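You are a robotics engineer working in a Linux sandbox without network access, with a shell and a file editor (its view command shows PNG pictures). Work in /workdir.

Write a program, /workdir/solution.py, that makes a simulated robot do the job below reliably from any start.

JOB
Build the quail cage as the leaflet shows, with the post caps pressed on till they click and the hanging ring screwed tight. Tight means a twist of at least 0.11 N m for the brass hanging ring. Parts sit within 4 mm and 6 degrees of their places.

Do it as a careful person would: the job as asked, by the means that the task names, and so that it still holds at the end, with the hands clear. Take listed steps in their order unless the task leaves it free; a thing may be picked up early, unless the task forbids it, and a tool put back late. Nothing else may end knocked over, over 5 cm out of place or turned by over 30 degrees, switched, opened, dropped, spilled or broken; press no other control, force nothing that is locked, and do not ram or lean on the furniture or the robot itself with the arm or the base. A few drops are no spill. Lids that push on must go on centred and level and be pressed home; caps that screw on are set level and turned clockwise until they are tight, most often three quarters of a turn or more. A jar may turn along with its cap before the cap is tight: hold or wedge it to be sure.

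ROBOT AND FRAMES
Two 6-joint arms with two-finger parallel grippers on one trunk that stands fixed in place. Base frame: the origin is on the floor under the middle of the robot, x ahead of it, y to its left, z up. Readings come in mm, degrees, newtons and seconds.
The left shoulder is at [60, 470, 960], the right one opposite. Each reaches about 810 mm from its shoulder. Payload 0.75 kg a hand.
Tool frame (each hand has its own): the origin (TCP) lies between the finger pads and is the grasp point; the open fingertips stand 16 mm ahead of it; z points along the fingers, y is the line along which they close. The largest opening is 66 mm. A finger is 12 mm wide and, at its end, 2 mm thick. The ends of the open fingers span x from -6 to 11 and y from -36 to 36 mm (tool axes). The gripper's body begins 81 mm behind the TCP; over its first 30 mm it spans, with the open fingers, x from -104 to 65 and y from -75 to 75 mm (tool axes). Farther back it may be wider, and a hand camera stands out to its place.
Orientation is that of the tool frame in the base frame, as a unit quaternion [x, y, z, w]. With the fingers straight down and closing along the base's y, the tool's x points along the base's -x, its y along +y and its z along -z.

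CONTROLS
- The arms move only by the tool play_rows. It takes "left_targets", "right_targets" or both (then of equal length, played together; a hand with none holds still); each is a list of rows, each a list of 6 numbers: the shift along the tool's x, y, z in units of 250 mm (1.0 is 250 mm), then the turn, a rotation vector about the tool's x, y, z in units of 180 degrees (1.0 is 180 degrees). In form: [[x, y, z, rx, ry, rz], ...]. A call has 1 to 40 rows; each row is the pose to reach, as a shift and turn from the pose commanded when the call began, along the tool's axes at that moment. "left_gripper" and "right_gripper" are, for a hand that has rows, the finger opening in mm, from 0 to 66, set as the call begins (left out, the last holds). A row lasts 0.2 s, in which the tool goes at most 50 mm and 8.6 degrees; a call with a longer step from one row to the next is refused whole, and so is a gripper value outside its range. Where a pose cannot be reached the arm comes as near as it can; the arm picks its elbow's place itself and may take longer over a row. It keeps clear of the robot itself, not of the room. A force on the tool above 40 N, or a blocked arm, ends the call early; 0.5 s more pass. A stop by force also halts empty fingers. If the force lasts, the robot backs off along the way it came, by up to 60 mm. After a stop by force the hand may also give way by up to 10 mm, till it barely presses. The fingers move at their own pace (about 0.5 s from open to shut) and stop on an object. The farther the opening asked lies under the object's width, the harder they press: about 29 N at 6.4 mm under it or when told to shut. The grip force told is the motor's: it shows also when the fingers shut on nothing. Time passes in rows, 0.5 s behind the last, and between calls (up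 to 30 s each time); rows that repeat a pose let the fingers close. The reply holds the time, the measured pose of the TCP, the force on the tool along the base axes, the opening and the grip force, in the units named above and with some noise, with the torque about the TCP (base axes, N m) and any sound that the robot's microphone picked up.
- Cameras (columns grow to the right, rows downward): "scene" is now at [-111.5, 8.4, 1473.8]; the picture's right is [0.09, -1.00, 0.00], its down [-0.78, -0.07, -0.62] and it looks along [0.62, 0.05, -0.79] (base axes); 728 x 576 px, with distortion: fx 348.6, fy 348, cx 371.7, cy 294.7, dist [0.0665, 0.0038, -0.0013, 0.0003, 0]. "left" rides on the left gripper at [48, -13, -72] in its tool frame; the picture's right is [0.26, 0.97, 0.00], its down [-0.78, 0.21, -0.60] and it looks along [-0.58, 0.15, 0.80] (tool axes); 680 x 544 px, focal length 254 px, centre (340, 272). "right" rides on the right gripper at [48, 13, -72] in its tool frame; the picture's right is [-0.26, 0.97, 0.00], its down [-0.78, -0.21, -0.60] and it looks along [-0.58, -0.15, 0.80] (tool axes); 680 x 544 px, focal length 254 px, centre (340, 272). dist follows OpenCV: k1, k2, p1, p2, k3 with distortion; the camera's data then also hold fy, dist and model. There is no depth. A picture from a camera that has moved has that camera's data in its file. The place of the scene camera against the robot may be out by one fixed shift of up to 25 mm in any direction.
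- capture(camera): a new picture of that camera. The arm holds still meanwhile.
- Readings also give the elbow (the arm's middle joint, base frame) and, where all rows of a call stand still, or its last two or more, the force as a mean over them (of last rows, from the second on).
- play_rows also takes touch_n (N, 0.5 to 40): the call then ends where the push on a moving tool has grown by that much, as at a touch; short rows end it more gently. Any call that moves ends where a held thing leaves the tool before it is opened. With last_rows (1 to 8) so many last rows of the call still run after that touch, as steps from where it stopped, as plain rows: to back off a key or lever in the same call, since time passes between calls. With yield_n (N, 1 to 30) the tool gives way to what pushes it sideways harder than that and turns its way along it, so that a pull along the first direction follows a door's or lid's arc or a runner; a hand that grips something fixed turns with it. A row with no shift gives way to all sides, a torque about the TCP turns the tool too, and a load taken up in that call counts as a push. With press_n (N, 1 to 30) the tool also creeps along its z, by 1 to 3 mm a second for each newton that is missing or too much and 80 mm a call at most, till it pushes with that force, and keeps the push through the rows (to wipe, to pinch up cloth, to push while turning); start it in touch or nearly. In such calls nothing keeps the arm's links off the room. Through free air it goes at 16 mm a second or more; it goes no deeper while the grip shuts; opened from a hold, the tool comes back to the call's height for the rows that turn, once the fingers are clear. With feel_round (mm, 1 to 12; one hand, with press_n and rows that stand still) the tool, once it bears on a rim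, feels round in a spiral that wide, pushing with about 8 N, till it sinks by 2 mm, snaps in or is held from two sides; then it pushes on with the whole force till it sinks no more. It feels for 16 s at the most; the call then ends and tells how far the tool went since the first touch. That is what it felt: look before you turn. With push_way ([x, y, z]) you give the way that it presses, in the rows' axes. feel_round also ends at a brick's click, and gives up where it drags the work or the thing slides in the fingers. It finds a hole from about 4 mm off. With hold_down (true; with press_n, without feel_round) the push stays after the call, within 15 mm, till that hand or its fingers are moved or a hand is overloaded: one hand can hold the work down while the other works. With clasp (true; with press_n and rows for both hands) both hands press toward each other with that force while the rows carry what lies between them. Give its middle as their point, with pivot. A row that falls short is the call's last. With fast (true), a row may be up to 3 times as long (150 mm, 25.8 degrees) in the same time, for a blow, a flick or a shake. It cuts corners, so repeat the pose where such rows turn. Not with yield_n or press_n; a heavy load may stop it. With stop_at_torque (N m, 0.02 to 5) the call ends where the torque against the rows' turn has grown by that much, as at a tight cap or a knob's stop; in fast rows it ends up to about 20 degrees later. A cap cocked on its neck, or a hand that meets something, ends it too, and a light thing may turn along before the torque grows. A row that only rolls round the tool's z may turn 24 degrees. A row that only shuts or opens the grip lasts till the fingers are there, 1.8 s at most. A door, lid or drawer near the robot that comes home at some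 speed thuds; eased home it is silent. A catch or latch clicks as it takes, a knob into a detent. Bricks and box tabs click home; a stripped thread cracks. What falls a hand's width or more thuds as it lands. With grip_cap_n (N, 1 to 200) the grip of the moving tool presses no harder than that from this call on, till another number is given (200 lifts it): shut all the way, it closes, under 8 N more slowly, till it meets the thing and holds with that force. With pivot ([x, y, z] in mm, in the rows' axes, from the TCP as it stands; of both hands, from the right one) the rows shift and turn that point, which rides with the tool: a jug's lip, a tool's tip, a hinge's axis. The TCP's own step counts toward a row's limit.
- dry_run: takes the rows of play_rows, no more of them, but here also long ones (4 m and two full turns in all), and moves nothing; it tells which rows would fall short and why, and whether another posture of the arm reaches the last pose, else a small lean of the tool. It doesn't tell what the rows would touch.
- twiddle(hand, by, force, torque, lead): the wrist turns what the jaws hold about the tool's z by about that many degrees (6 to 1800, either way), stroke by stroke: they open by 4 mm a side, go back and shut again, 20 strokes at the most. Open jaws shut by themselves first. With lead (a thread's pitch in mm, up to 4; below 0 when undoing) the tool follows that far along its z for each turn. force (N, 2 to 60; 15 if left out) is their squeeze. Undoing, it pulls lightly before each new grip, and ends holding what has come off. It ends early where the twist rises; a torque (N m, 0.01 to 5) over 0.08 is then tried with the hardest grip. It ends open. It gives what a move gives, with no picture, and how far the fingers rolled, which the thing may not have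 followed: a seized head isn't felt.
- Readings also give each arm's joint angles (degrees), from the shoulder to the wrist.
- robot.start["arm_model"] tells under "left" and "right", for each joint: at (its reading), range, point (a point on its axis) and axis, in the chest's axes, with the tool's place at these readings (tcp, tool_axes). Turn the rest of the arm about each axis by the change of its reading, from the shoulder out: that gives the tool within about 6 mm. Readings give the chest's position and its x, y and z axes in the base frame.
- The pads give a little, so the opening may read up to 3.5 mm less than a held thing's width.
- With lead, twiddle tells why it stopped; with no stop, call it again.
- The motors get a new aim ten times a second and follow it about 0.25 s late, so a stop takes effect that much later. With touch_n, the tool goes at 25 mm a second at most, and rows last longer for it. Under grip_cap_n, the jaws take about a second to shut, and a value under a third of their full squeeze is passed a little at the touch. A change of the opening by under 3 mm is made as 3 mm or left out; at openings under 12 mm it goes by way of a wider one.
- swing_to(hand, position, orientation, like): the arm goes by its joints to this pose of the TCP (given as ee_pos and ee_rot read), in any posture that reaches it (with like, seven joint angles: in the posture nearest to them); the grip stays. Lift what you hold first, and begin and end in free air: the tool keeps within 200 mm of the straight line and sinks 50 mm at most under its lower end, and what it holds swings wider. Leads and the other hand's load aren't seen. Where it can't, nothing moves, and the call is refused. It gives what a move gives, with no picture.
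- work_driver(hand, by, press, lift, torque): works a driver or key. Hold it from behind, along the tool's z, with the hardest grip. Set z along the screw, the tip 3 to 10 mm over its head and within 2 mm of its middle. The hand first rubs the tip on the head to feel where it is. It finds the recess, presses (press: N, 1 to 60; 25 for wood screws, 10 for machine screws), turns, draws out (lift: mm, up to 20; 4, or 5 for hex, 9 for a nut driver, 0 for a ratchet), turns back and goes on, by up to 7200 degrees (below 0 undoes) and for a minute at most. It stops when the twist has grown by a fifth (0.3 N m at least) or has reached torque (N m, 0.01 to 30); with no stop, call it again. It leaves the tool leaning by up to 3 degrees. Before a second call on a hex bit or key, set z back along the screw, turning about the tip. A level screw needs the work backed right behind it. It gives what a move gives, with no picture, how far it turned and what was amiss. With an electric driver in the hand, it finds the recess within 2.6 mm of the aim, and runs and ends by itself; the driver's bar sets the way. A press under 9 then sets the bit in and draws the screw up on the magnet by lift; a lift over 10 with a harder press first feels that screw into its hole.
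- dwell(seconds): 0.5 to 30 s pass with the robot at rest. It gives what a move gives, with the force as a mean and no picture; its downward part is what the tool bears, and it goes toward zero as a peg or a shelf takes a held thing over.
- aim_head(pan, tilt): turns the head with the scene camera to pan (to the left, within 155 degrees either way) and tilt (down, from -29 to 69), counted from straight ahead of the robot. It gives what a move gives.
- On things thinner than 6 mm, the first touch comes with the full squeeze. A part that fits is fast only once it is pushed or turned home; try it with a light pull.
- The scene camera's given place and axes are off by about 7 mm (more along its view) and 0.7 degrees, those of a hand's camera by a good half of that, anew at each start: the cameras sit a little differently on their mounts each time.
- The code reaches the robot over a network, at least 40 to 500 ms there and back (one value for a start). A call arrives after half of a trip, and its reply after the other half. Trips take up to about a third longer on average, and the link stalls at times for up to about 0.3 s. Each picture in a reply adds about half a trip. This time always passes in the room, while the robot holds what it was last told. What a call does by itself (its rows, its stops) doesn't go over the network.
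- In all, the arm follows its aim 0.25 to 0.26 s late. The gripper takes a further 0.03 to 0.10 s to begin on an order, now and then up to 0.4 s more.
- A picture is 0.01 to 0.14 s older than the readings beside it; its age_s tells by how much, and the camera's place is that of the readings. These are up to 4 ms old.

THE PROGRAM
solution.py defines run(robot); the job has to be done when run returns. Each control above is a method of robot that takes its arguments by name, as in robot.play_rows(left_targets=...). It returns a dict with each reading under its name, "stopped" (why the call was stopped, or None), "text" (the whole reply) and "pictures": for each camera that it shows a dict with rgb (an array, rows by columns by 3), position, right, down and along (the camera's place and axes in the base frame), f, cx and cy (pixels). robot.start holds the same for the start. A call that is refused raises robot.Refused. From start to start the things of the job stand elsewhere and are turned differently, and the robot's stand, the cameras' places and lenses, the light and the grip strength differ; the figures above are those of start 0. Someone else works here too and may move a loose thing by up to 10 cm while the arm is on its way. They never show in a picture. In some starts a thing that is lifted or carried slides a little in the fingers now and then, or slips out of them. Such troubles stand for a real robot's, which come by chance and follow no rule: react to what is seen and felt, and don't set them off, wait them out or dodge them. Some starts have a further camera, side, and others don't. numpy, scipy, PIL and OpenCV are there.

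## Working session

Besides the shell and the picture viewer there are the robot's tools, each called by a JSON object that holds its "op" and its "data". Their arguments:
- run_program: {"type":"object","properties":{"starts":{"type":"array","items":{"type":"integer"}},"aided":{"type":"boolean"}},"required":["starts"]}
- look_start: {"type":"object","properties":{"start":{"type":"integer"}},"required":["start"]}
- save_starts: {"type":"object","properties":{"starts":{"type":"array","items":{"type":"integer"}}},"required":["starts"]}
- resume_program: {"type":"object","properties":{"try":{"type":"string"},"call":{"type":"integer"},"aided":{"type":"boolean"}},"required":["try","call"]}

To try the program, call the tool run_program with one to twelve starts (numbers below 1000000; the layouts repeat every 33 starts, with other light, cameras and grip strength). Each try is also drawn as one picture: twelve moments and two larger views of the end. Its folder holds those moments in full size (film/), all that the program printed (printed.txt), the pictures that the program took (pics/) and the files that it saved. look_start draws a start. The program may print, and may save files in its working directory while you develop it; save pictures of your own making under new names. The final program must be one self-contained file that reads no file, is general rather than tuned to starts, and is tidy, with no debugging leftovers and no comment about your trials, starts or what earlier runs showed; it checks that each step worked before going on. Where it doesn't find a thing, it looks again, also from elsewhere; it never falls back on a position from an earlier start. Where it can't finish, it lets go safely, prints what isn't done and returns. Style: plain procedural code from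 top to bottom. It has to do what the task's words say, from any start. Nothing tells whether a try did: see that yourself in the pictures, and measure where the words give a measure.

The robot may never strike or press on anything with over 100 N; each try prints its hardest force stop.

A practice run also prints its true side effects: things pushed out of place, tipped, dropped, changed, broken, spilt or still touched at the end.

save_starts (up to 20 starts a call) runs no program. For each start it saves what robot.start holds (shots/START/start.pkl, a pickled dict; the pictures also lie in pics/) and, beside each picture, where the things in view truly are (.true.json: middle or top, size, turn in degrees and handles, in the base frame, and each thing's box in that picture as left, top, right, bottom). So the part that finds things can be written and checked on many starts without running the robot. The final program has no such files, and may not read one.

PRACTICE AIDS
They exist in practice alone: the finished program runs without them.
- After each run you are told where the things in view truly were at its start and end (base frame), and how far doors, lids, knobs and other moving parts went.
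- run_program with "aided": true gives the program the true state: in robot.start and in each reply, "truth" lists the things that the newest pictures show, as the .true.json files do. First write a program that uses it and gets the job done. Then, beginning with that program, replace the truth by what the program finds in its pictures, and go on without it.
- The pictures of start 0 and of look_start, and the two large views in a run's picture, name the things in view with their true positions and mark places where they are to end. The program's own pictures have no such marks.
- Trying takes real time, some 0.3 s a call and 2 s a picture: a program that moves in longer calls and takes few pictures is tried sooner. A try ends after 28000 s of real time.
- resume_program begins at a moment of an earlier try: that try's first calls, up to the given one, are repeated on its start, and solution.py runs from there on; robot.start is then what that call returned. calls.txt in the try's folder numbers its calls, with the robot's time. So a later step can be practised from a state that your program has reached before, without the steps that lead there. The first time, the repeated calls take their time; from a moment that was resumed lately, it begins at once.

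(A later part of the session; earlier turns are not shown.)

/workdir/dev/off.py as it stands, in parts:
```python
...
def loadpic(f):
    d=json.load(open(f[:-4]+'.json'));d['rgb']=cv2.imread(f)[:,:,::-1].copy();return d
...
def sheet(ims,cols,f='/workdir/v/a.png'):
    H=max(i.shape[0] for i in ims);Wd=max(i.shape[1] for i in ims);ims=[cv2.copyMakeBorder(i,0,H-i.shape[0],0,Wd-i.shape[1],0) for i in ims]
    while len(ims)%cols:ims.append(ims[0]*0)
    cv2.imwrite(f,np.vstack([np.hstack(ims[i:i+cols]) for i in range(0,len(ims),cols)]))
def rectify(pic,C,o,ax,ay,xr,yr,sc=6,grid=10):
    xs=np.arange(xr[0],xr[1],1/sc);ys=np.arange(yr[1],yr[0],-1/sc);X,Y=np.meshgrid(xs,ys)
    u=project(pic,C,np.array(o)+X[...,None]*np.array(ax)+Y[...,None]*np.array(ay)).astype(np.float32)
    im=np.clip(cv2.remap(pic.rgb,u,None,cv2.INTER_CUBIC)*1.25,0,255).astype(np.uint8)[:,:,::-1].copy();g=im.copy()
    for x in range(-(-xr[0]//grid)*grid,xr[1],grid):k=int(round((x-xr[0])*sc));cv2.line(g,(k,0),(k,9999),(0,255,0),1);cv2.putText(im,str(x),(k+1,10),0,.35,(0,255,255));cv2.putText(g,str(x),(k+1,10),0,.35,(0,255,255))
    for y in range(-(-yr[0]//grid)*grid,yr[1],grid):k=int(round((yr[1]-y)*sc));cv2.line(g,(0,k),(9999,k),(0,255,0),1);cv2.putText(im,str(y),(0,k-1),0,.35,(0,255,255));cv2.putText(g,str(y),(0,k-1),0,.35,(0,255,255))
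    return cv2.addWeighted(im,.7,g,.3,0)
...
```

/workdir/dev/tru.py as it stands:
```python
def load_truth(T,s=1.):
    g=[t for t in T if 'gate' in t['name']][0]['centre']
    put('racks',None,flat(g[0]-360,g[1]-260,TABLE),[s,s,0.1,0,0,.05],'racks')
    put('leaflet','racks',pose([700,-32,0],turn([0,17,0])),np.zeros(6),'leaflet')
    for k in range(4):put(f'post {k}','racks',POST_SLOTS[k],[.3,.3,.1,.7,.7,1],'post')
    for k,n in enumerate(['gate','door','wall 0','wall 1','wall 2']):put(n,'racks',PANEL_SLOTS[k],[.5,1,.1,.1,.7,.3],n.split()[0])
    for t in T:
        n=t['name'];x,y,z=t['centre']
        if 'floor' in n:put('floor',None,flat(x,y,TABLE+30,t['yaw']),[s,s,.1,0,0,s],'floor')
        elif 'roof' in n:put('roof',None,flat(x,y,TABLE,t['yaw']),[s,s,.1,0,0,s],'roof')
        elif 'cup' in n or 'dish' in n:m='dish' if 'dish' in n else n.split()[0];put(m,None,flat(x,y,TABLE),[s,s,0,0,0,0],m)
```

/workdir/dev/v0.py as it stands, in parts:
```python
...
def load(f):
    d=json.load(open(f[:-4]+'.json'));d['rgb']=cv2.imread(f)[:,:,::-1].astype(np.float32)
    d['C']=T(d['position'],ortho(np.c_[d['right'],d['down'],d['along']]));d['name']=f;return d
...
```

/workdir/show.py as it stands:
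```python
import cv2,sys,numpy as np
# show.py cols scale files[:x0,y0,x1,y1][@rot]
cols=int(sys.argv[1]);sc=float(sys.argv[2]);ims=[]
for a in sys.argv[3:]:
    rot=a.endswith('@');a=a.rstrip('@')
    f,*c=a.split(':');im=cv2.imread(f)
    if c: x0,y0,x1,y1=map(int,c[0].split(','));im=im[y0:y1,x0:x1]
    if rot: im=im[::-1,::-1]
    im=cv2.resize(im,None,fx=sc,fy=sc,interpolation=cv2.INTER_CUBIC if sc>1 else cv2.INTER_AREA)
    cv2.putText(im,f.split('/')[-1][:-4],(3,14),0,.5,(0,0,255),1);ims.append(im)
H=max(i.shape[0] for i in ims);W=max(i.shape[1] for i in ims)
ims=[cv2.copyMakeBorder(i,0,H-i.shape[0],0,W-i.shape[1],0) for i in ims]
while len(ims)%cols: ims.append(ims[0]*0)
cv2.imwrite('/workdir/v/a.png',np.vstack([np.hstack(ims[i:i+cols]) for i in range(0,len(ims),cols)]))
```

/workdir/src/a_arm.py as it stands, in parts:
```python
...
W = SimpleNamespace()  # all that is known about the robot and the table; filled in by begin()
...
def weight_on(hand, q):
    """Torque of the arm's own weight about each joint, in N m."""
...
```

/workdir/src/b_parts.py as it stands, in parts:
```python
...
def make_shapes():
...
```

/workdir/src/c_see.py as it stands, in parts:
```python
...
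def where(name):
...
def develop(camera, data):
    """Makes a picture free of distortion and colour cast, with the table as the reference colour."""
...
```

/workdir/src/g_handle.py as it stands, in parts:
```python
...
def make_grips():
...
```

```bash
cd /workdir; sed -n 1,125p runs/008_start0/printed.txt | cut -c1-210
```

```text
[0 0s] fingers 0.9333333333333333 [ 0.84  1.05  2.76 -0.27  0.23 -0.08]
[1 1s]   anchor left [ 0.03  0.06  0.04 -0.08 -0.02  0.  ]
[1 1s] fingers 0.8 [ 0.4   3.14 -3.69 -0.33 -0.05  0.21]
[2 2s]   anchor right [-0.    0.07  0.05 -0.   -0.05  0.  ]
[3 5s]   l [ 368.   191.9 1019.3] err [ 2.1 -0.7 -3.8  0.2  0.  -0.1] F [-6.5, 8.1, -2.5] 
[4 5s] look l {'racks': 0.65, 'floor': 0.68, 'gate': 0.63, 'door': 0.58, 'wall 0': 0.82, 'wall 1': 0.79, 'wall 2': 0.62, 'yellow': 0.81, 'dish': 0.89} gate:[ 0.8 -0.9 -0.   0.  -0.1 -0.1] door:[ 0.9 -0.2 -0.  -
[5 10s]   l [354.1 201.  949.1] err [-3.2  1.5 -3.9  0.5  0.8  0.1] F [9.6, -8.0, 0.8] 
[6 10s] look l {'racks': 0.66, 'floor': 0.79, 'post 0': 0.96, 'gate': 0.54, 'door': 0.36, 'wall 0': 0.24, 'wall 2': 0.9, 'yellow': 0.54, 'blue': 0.43, 'dish': 0.91} wall 2:[ 0.3  1.3  0.  -0.  -0.2 -0.5]
[8 16s]   l [416.3 308.4 963.7] err [-1.8  0.2 -2.2 -0.2  0.7 -0.1] F [-0.4, -1.9, 2.8] 
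[9 16s] look l {'racks': 0.73, 'floor': 0.71, 'post 0': 0.93, 'post 1': 0.96, 'gate': 0.46, 'door': 0.46, 'wall 1': 0.77, 'wall 2': 0.81, 'yellow': 0.44, 'blue': 0.54, 'dish': 1.0, 'roof': 1.0} floor:[ 0.1  0.9
[9 16s] [-0.31 -0.25  0.81  0.55 -0.55 -0.32] [ 0.   -0.08  0.01  0.15 -0.23  0.  ] [ 0.37  0.79  2.72 -0.39  0.56 -0.17]
[10 20s]   r [ 377.  -309.7  994.5] err [-1.8 -0.2 -3.3  0.   0.7 -0.4] F [10.8, 1.3, 2.7] 
[11 20s] look r {'racks': 0.86, 'floor': 0.75, 'post 0': 0.7, 'post 1': 0.72, 'post 2': 0.68, 'post 3': 0.83, 'roof': 0.93} roof:[0.8 1.8 0.1 0.  0.  0.3]
[12 24s]   r [ 450.9 -196.6  990.6] err [-1.  -0.9 -5.8 -0.3  0.4  0.1] F [-10.3, -4.0, -1.9] 
[13 24s] look r {'racks': 0.79, 'floor': 0.8, 'post 0': 0.8, 'post 1': 0.78, 'post 2': 0.62, 'post 3': 0.63, 'gate': 0.7, 'door': 0.62, 'wall 0': 0.64, 'wall 1': 0.5, 'wall 2': 0.7, 'yellow': 0.24, 'blue': 0.43
[15 32s]   r [ 370.3 -116.8 1057.2] err [ 0.7  0.  -3.2 -0.5 -0.2  0.4] F [-9.7, -11.0, -8.1] 
[16 32s] look r {'racks': 0.69, 'floor': 0.79, 'post 0': 0.76, 'post 1': 0.88, 'post 2': 0.83, 'post 3': 0.59, 'gate': 0.59, 'door': 0.77, 'wall 0': 0.59, 'wall 1': 0.81, 'wall 2': 0.85, 'yellow': 0.24, 'blue':
[16 32s] [ 0.11  0.19  0.18  0.21 -0.49 -0.04] [ 0.   -0.04  0.02 -0.16 -0.22  0.  ] [ 0.29  2.77 -3.88 -0.51  0.08  0.11]
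[16 32s] CK yellow wall 42 cpu 2
[16 32s] plan yellow ('left', np.float64(0.2), 'tilt', np.float64(0.0), array([-2., -1., 33.]), 0)
[19 44s]   l [360.3 133.  811. ] err [ 0.6 -1.3 -0.9 -0.1 -0.2 -0.2] F [-6.1, 8.3, 2.7] 
[20 44s] look l {'floor': 0.79, 'yellow': 0.44}
[21 46s]   l [360.5 132.8 788. ] err [-0.9  0.6 -1.2  0.1  0.   0.2] F [-2.3, 0.9, 2.6] 
[22 46s] look l {'floor': 0.53, 'yellow': 0.22}
[23 47s]   l [360.5 132.9 782. ] err [ 0.6 -0.6  1.2 -0.3 -0.4 -0.4] F [-2.7, 1.6, 4.5] 
[24 49s]   l [360.5 132.9 766. ] err [-0.3  0.4 -1.1  0.   0.1  0.1] F [-4.9, 4.4, 3.4] 
[25 51s]   fingers 0 40.3 29.4
[26 53s]   l [360.7 132.9 800. ] err [-0.8  1.2 -3.2  0.1  0.1 -0.1] F [-0.1, 0.0, -7.6] c
[28 60s]   l [276.9 263.8 800. ] err [-0.8  0.7 -1.2  0.5  0.3  0. ] F [6.8, -7.2, -5.6] 
[29 62s]   l [276.9 263.8 770. ] err [ 0.8 -1.1  1.1 -0.3  0.   0.2] F [2.4, -5.0, 10.6] 
[30 63s]   l [276.9 263.8 770. ] err [ 0.9 -1.1  1.1 -0.4 -0.1  0.2] F [5.1, -3.0, 12.4] 
[31 64s]   l [276.9 263.8 770. ] err [ 0.8 -1.2  1.1 -0.2 -0.2  0. ] F [3.2, -1.7, 14.2] 
[32 65s]   l [276.9 263.8 767.5] err [ 1.  -1.1  3.5 -0.3 -0.4  0.2] F [-0.7, -3.1, 24.4] 
[32 65s]   lowered to 5.9
[33 66s]   l [276.9 263.8 773. ] err [ 0.4  0.6 -0.4  0.1 -0.1 -0. ] F [2.7, -3.1, -7.6] c
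[34 66s] look l {'floor': 0.53, 'yellow': 0.22}
[35 68s]   l [276.9 263.8 770. ] err [ 0.3  1.   0.9  0.1 -0.1 -0. ] F [2.7, -2.5, 16.1] 
[36 69s]   l [276.9 263.8 770. ] err [ 0.3  0.9  0.9  0.1 -0.2 -0. ] F [-6.0, 9.8, 15.2] 
[37 70s]   l [276.9 263.8 770. ] err [ 0.4  0.7  1.   0.1 -0.2 -0.1] F [-7.7, 12.2, 19.5] 
[38 71s]   l [276.9 263.8 767.5] err [ 0.5 -0.   3.2 -0.2  0.  -0.2] F [-6.1, 9.7, 28.6] 
[38 71s]   lowered to 5.7
[39 72s]   l [276.9 263.8 773. ] err [ 0.3 -0.5 -0.8 -0.1 -0.1 -0.1] F [-0.6, 1.5, -8.9] c
[40 72s] look l {'floor': 0.54, 'yellow': 0.27}
[41 74s]   l [276.9 263.8 770. ] err [ 1.2 -0.3  0.8 -0.  -0.1  0.3] F [-8.0, 3.7, 24.4] 
[42 75s]   l [276.9 263.8 770. ] err [ 1.3 -0.3  0.7 -0.1 -0.2  0.4] F [2.9, 1.6, 27.8] 
[43 76s]   l [276.9 263.8 770. ] err [ 1.2 -0.5  0.6 -0.2 -0.2  0. ] F [1.9, 4.2, 28.6] 
[44 77s]   l [276.9 263.8 767.5] err [ 1.4 -0.6  2.4 -0.5 -0.4  0.1] F [0.9, 4.4, 32.4] 
[45 78s]   l [276.9 263.8 764.5] err [ 1.9 -1.3  2.4 -0.1 -0.5 -0.1] F [-5.8, 11.7, 34.3] c
[45 78s]   lowered to 1.9
[46 80s]   fingers 56.0 56.3 0.0
[47 82s]   l [278.3 262.5 812.1] err [-1.9 -1.6 -0.6 -0.1 -0.1 -0.2] F [-0.8, 1.7, -7.5] 
[49 82s] look lr {'racks': 0.71, 'floor': 0.72, 'yellow': 0.72} floor:[ 0.1 -0.8 -0.   0.   0.   0.2] yellow:[0.  0.2 0.4 0.  0.  2.6]
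[49 82s] CK dish wall 117 cpu 3
[49 82s] plan dish ('left', np.float64(0.75), 'tilt', np.float64(12.0), array([-2., -4., 32.]), 0)
[50 88s]   l [365.4 197.  809.3] err [ -2.7   3.9 -14.2   1.5   1.1  -0. ] F [-6.8, 9.7, 2.5] 
[51 88s] look l {'racks': 0.79, 'floor': 0.66, 'dish': 0.21}
[52 89s]   l [367.8 201.  786.8] err [ -3.3   2.3 -11.4   1.    0.9  -0.4] F [2.6, -2.8, 4.0] 
[53 89s] look l {'racks': 0.66, 'floor': 0.36, 'dish': 0.18}
[54 91s]   l [368.4 202.1 780.9] err [ 1.1 -1.7  0.3 -0.1 -0.3  0.3] F [0.3, -1.6, -5.2] 
[55 92s]   l [368.4 202.1 780.9] err [ 0.3  0.1 -0.2 -0.3  0.   0.5] F [8.6, -9.2, -4.5] 
[56 93s]   l [370.1 205.  765.2] err [-3.5  4.  -8.9  1.   0.9 -0.1] F [2.5, -2.4, 4.1] 
[57 95s]   l [370.1 205.  765.2] err [-1.3  1.  -0.2  0.1  0.3  0.3] F [-2.9, 1.8, -7.8] 
[58 96s]   l [370.1 205.  765.2] err [-2.1  1.7 -5.8  0.5  0.6 -0. ] F [-5.7, 5.9, 4.5] 
[59 97s]   l [370.1 205.  765.2] err [ 0.7 -0.5  0.9 -0.  -0.2 -0.5] F [1.1, -0.1, -6.6] 
[60 99s]   fingers 0 54.7 28.9
[61 101s]   l [370.  203.7 801.6] err [-0.9  0.9 -1.6  0.3  0.3 -0.3] F [-2.1, 1.5, -7.9] c
[64 111s]   l [280.6 568.4 801.6] err [-0.7 -0.3 -2.6 -0.3 -0.1  0.1] F [2.9, 1.2, 4.5] 
[65 113s]   l [280.6 568.4 771.6] err [ 0.8 -0.1 -0.1 -0.2 -0.   0.1] F [3.6, 1.6, 4.1] 
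[66 114s]   l [280.6 568.4 771.6] err [ 0.6 -0.6 -0.2 -0.1  0.1  0.3] F [5.6, 4.0, -7.4] 
[67 115s]   l [280.6 568.4 771.6] err [ 0.2 -0.2 -0.1 -0.2 -0.   0.1] F [7.6, 1.7, -7.4] 
[68 116s]   l [280.6 568.4 769.1] err [ 0.1  0.   0.3  0.3 -0.  -0.3] F [2.7, 2.4, 4.4] 
[69 117s]   l [280.6 568.4 766.1] err [-0.4 -0.4  1.2  0.   0.1 -0.4] F [-7.5, -4.0, 8.7] c
[69 117s]   lowered to 0.7
[70 120s]   fingers 66 66.1 0.0
[71 122s]   l [288.3 572.8 811.4] err [-0.7 -0.2 -0.3 -0.3 -0.1 -0. ] F [-0.9, -0.7, -7.9] 
[73 122s] look lr {'racks': 0.7, 'floor': 0.74, 'dish': 0.96}
[73 122s] CK drag wall 175 cpu 4
[75 128s]   l [509.9  97.5 814.2] err [-1.4  0.7 -4.8  0.1  0.2 -0. ] F [-12.3, 11.5, 1.9] 
[76 128s] look l {'floor': 0.86}
[77 131s]   l [516.1  93.2 786.4] err [-0.8 -0.  -1.3  0.2  0.3  0.1] F [-12.6, 11.3, 2.4] 
[78 132s]   l [519.7  90.7 771. ] err [-0.8 -0.9 -1.8  0.3  0.4  0.1] F [-13.7, 11.3, 4.1] 
[79 133s]   fingers 0 28.6 23.5
[81 139s]   l [317.2  84.7 771. ] err [ 3.9  3.1 -1.2 -0.  -0.1  0.1] F [7.3, -8.2, -6.3] c
[82 141s]   fingers 46.09216244576393 46.4 0.1
[83 143s]   l [309.6  92.9 813.2] err [ 1.7  1.5  0.5 -0.  -0.2  0. ] F [6.2, -9.6, -5.8] 
[84 145s]   l [311.3  94.4 873.6] err [-1.3  1.1 -2.6  0.6  0.3 -0.4] F [-0.3, 2.2, -7.4] 
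[85 145s] look l {'racks': 0.81, 'floor': 0.24}
[85 145s] CK dish wall 210 cpu 5
[85 145s] plan dish ('left', np.float64(1.3), 'tilt', np.float64(12.0), array([-2., -4., 32.]), 0)
[86 150s]   l [287.1 572.7 809.5] err [ 1.4  1.8  2.   0.5 -0.7  0.1] F [3.3, -0.3, 2.2] 
[87 154s]   r [209.2 111.8 886.2] err [-0.3  0.8 -1.2  0.   0.5  0.4] F [-0.7, -13.2, 1.9] 
[88 154s] look l {'dish': 0.92}
[89 156s]   l [283.1 569.9 787. ] err [ 0.8  0.5  0.5  0.  -0.2  0.1] F [0.5, 0.8, 4.7] 
[90 156s] look l {'dish': 0.9}
[91 158s]   l [282.  569.3 781.2] err [ 1.3  0.9  0.6  0.1 -0.4  0.1] F [2.7, 1.0, 5.0] 
[92 159s]   l [282.  569.3 781.2] err [-1.1 -0.9 -0.2 -0.   0.4 -0.4] F [-2.0, -0.5, 1.9] 
[93 160s]   l [279.1 567.6 765.5] err [ 2.6  0.8  0.3  0.1 -0.1 -0.1] F [4.0, 1.2, 5.2] 
[94 162s]   l [279.1 567.6 765.5] err [ 1.6  0.5 -0.1  0.1 -0.1 -0.1] F [7.2, 2.6, -6.8] 
[95 163s]   l [279.1 567.6 765.5] err [ 0.8  0.1  0.2  0.1 -0.1 -0.1] F [9.0, 2.9, -4.2] 
[96 164s]   fingers 0 54.4 28.8
[97 167s]   l [279.4 567.7 800.5] err [-1.6 -1.4 -1.2 -0.3  0.2 -0.1] F [-2.6, -1.6, -9.6] c
[99 173s]   l [343.  122.8 831.1] err [-1.8  3.  -3.   0.2  0.4  0. ] F [-8.9, 10.8, 1.2] 
[100 174s]   l [343.  122.8 831.1] err [-0.9  1.2 -2.   0.1  0.1  0.1] F [-9.8, 10.2, 0.2] 
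[102 174s] look lr {'racks': 0.73, 'floor': 0.26, 'dish': 0.82} dish:[ 0.5  0.1 -0.7 -0.4 -1.2  0.2]
[103 177s]   l [343.6 122.4 802.6] err [ 1.8  0.2  0.1  0.2 -0.1  0.4] F [-8.5, 8.6, 2.2] 
[105 177s] look lr {'racks': 0.65, 'floor': 0.3, 'dish': 0.86} dish:[-0.8 -0.4  0.7  0.1  0.5  0. ]
[106 179s]   l [343.6 122.5 800.5] err [-1.6  2.  -2.4  0.4  0.2 -0. ] F [11.3, -11.7, -5.6] 
[107 180s]   l [343.6 122.5 800.5] err [ 0.5 -0.6  0.5 -0.1 -0.2 -0.2] F [-3.0, 0.8, -6.5] 
[108 181s]   l [343.6 122.5 800.5] err [-0.4 -0.1 -0.4  0.1  0.2 -0.2] F [-10.4, 9.8, -0.7] 
[109 182s]   l [343.6 122.5 798. ] err [-0.2  1.1 -1.2 -0.   0.   0.1] F [2.5, -3.0, 3.3] 
[110 183s]   l [343.6 122.5 795.5] err [ 0.2  0.5 -0.2  0.   0.   0. ] F [-9.1, 10.9, 1.6] c
[111 184s]   l [343.6 122.5 793. ] err [ 1.1 -0.7  1.8 -0.  -0.1  0.3] F [-2.6, 4.5, 5.4] c
[112 186s]   l [343.6 122.5 790. ] err [ 1.3 -0.8  4.7 -0.  -0.2  0. ] F [5.2, -4.7, 12.9] c
[112 186s]   lowered to 11.2
[113 187s]   l [343.6 122.5 803.5] err [-0.4  0.5 -0.9 -0.   0.1 -0.4] F [7.9, -8.2, -7.2] c
[115 187s] look lr {'racks': 0.7, 'floor': 0.32, 'dish': 0.77}
[116 189s]   l [343.6 122.5 800.4] err [ 1.3 -0.1  1.1 -0.1 -0.  -0. ] F [10.7, -11.3, -4.2] 
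[117 190s]   l [343.6 122.5 800.4] err [ 0.2 -0.   0.2 -0.1 -0.  -0.1] F [9.6, -9.8, -4.9] 
[118 191s]   l [343.6 122.5 797.9] err [-0.8  1.3 -2.2  0.3  0.3 -0.1] F [-4.3, 5.0, 1.0] 
[119 192s]   l [343.6 122.5 795.4] err [-0.2  0.1 -1.1  0.1 -0.1 -0.1] F [5.9, -4.7, 6.6] c
[120 193s]   l [343.6 122.5 792.9] err [-0.2  0.1  1.4  0.1 -0.1 -0. ] F [0.5, -0.7, 6.5] c
[121 194s]   l [343.6 122.5 789.9] err [-0.  -0.1  4.4  0.  -0.1 -0.2] F [-0.9, 1.2, 10.8] c
[121 194s]   lowered to 10.9
[122 196s]   l [343.6 122.5 803.4] err [ 0.4 -0.8 -0.6  0.  -0.   0.2] F [-1.6, 1.3, -7.7] c
[124 196s] look lr {'racks': 0.77, 'floor': 0.33, 'dish': 0.74} dish:[-0.5 -0.1  0.8  0.2  0.5  0.3]
```

View /workdir/runs/008_start0/film.png

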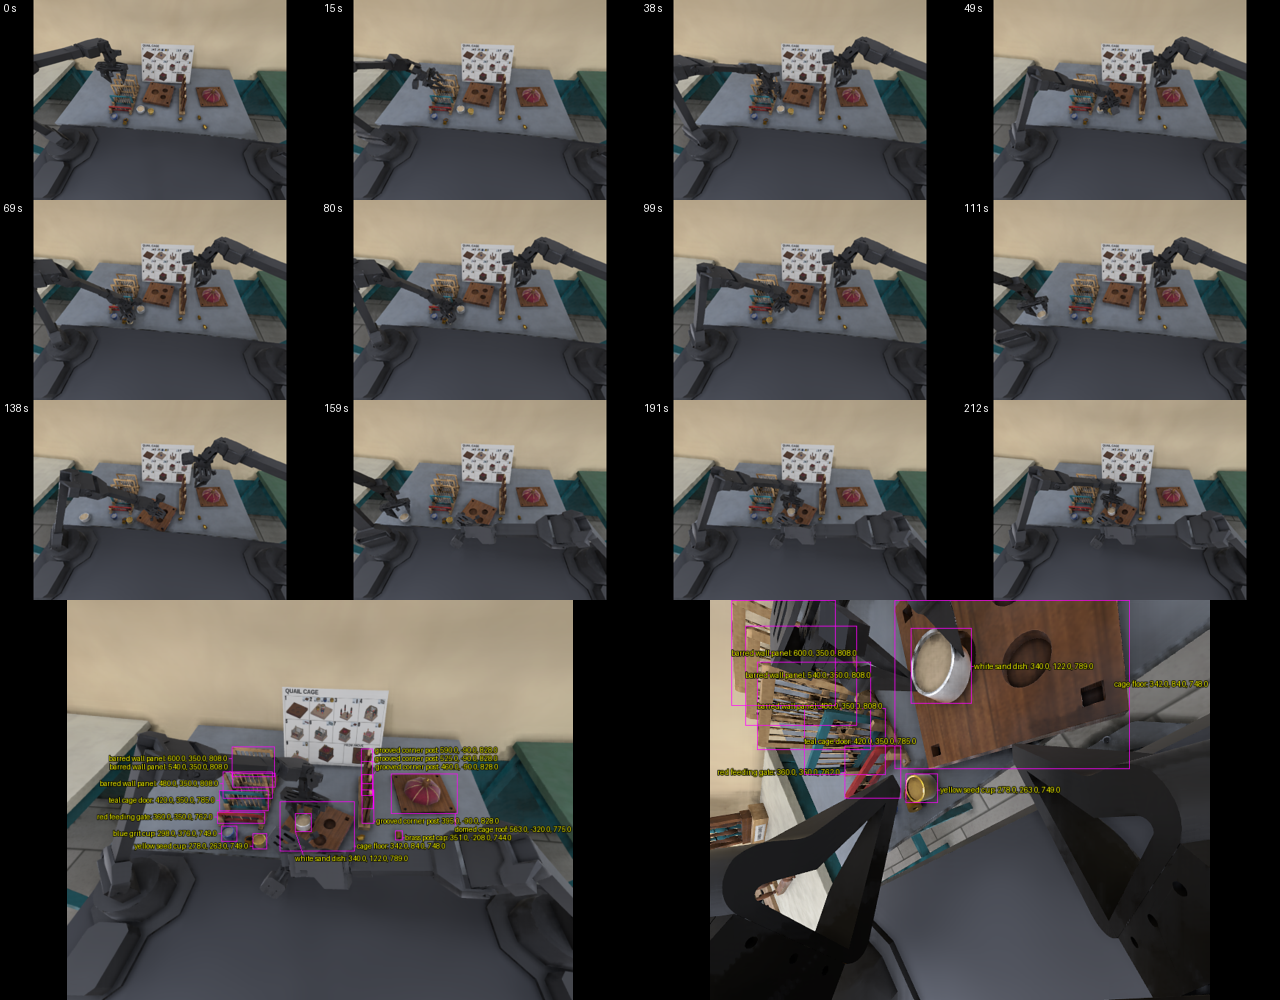

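```bash
cd /workdir; R=runs/008_start0; python3 show.py 3 0.5 $R/o_0020.jpg $R/o_0022.jpg $R/o_0051.jpg $R/o_0085.jpg $R/o_0104.jpg $R/o_0105.jpg
cat > dev/lagfit.py <<'E'
exec(open('/workdir/dev/off.py').read())
rows=[]
for f in sys.argv[1:]:
  for n,h,(q0,a0),q,a,way,free,held,want in pickle.load(open(f+'/log.pkl','rb')):
    if free and not 26<n<47:rows.append((h,q0,a0,q,a,way,weight_on(h,q)))
for j in range(6):
  for w in(0,1):
    D=np.array([(r[6][j],r[3][j]-r[4][j],abs(r[3][j]-r[1][j])) for r in rows if r[5][j]==w and (r[3][j]-r[1][j])*(2*w-1)>.1])
    for big in(0,1):
      d=D[(D[:,2]>2)==big]
      if len(d)<3:continue
      A=np.c_[np.ones(len(d)),d[:,0]-d[:,0].mean()];c=np.linalg.lstsq(A,d[:,1],rcond=None)[0]
      print('joint',j,'way',w,'big',big,'n',len(d),'load %.2f+-%.2f'%(d[:,0].mean(),d[:,0].std()),'lag',c,'rms %.2f'%(d[:,1]-A@c).std())
E
python3 dev/lagfit.py $R
```

```text
joint 0 way 0 big 0 n 7 load 0.00+-0.00 lag [0.13 0.  ] rms 0.14
joint 0 way 0 big 1 n 4 load 0.00+-0.00 lag [0.11 0.  ] rms 0.10
joint 0 way 1 big 0 n 10 load 0.00+-0.00 lag [-0.12  0.  ] rms 0.12
joint 0 way 1 big 1 n 8 load 0.00+-0.00 lag [-0.18  0.  ] rms 0.08
joint 1 way 0 big 0 n 7 load 6.51+-0.94 lag [2.47 0.28] rms 0.10
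joint 1 way 0 big 1 n 6 load 4.88+-1.12 lag [1.93 0.31] rms 0.12
joint 1 way 1 big 0 n 10 load 6.10+-1.41 lag [0.34 0.1 ] rms 0.16
joint 1 way 1 big 1 n 18 load 6.67+-1.42 lag [0.34 0.06] rms 0.15
joint 2 way 0 big 0 n 8 load 2.63+-0.25 lag [0.67 0.74] rms 0.21
joint 2 way 0 big 1 n 12 load 3.11+-0.46 lag [0.77 0.25] rms 0.30
joint 2 way 1 big 0 n 18 load 2.24+-0.57 lag [-0.27  0.15] rms 0.18
joint 2 way 1 big 1 n 6 load 2.74+-0.63 lag [-0.14 -0.15] rms 0.05
joint 3 way 0 big 0 n 11 load 0.01+-0.04 lag [-0.03 -1.05] rms 0.11
joint 3 way 0 big 1 n 6 load 0.07+-0.14 lag [0.18 1.56] rms 0.07
joint 3 way 1 big 0 n 9 load 0.01+-0.05 lag [-0.04  0.87] rms 0.10
joint 3 way 1 big 1 n 7 load -0.13+-0.19 lag [-0.15  0.94] rms 0.18
joint 4 way 0 big 0 n 19 load -0.03+-0.09 lag [0.29 0.84] rms 0.19
joint 4 way 0 big 1 n 12 load 0.00+-0.10 lag [0.33 1.56] rms 0.20
joint 4 way 1 big 0 n 3 load -0.07+-0.02 lag [-0.11  4.11] rms 0.05
joint 4 way 1 big 1 n 9 load 0.02+-0.12 lag [-0.23 -0.17] rms 0.17
joint 5 way 0 big 0 n 14 load -0.00+-0.00 lag [   0.02 -222.37] rms 0.16
joint 5 way 0 big 1 n 7 load -0.00+-0.01 lag [ 0.03 14.33] rms 0.21
joint 5 way 1 big 0 n 11 load -0.00+-0.00 lag [ -0.03 -29.28] rms 0.19
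joint 5 way 1 big 1 n 6 load 0.01+-0.01 lag [-0.22 12.23] rms 0.15
```

View /workdir/v/a.png

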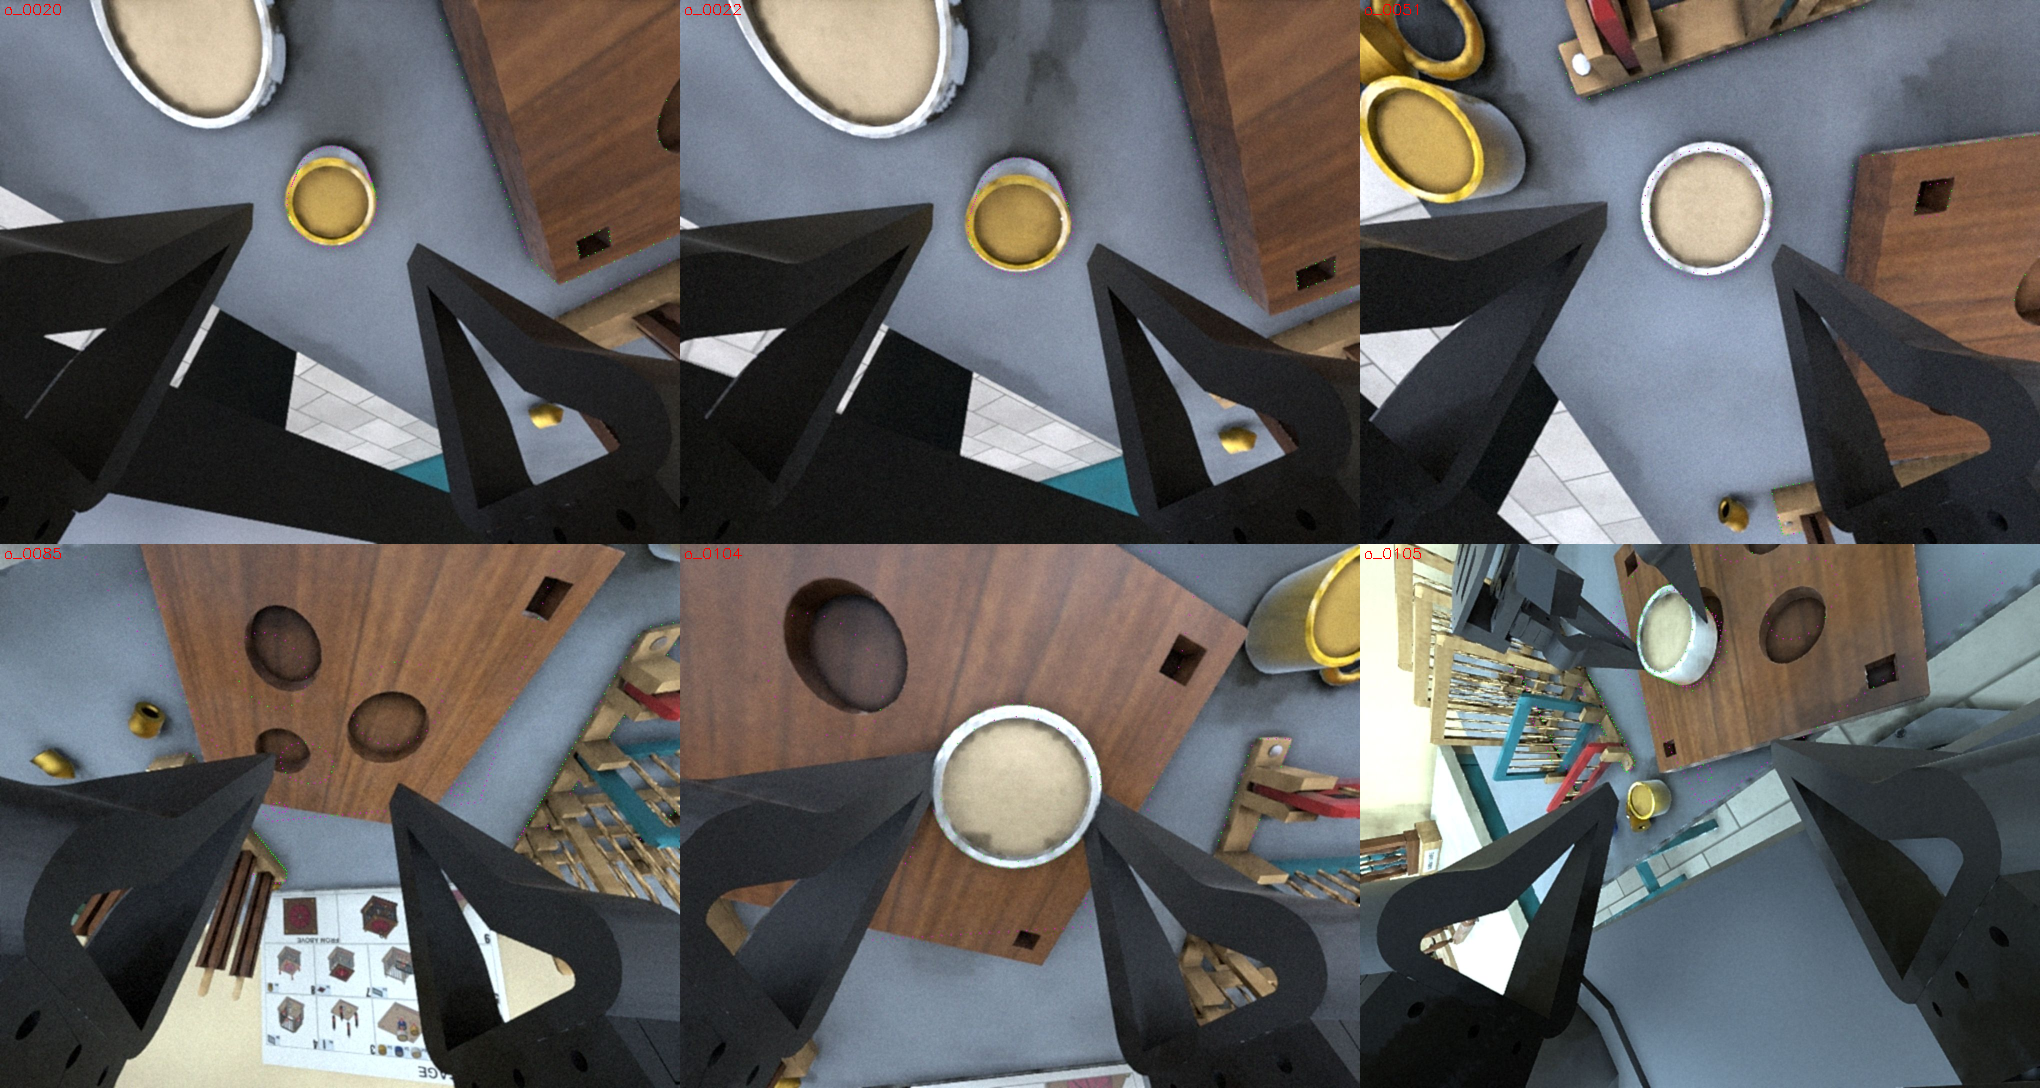

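```bash
cd /workdir; cat >> dev/off.py <<'E'
def load_state(run,n):
    """state saved at the look that ended with call n; returns its pictures"""
    n,st,cams=pickle.load(open(glob.glob(f'/workdir/runs/{run}*/st_{n}.pkl')[0],'rb'));vars(W).update(st);W.shapes=make_shapes();W.grips=make_grips()
    W.pics=[develop(c,loadpic(glob.glob(f'/workdir/runs/{run}*/pics/{n-len(cams)+1+i:03d}_{c}.png')[0])) for i,c in enumerate(cams)];return W.pics
E
cat > dev/r1.py <<'E'
exec(open('/workdir/dev/off.py').read())
X,Y,Z=np.eye(3);ims=[]
for n in(4,6,9,13,16,51):
    p=load_state('008',n)[0];C=where(p.eye);print(C[:3,3])
    ims.append(rectify(p,C,[270,290,741],X,Y,(-40,40),(-40,40),sc=7,grid=5))
sheet(ims,3)
E
python3 dev/r1.py; python3 show.py 2 3 runs/005_start0/pics/041_right.png:580,85,680,160 runs/008_start0/pics/051_left.png:0,0,160,100; cp v/a.png v/b.png; python3 dev/r1.py >/dev/null
```

```text
Traceback (most recent call last):
  File "/workdir/dev/r1.py", line 4, in <module>
    p=load_state('008',n)[0];C=where(p.eye);print(C[:3,3])
      ~~~~~~~~~~^^^^^^^^^
  File "<string>", line 43, in load_state
IndexError: list index out of range
[ WARN:0@0.025] global loadsave.cpp:275 findDecoder imread_('runs/008_start0/pics/051_left.png'): can't open/read file: check file path/integrity
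Traceback (most recent call last):
  File "/workdir/show.py", line 7, in <module>
    if c: x0,y0,x1,y1=map(int,c[0].split(','));im=im[y0:y1,x0:x1]
                                                  ~~^^^^^^^^^^^^^
TypeError: 'NoneType' object is not subscriptable
Traceback (most recent call last):
  File "/workdir/dev/r1.py", line 4, in <module>
    p=load_state('008',n)[0];C=where(p.eye);print(C[:3,3])
      ~~~~~~~~~~^^^^^^^^^
  File "<string>", line 43, in load_state
IndexError: list index out of range
```

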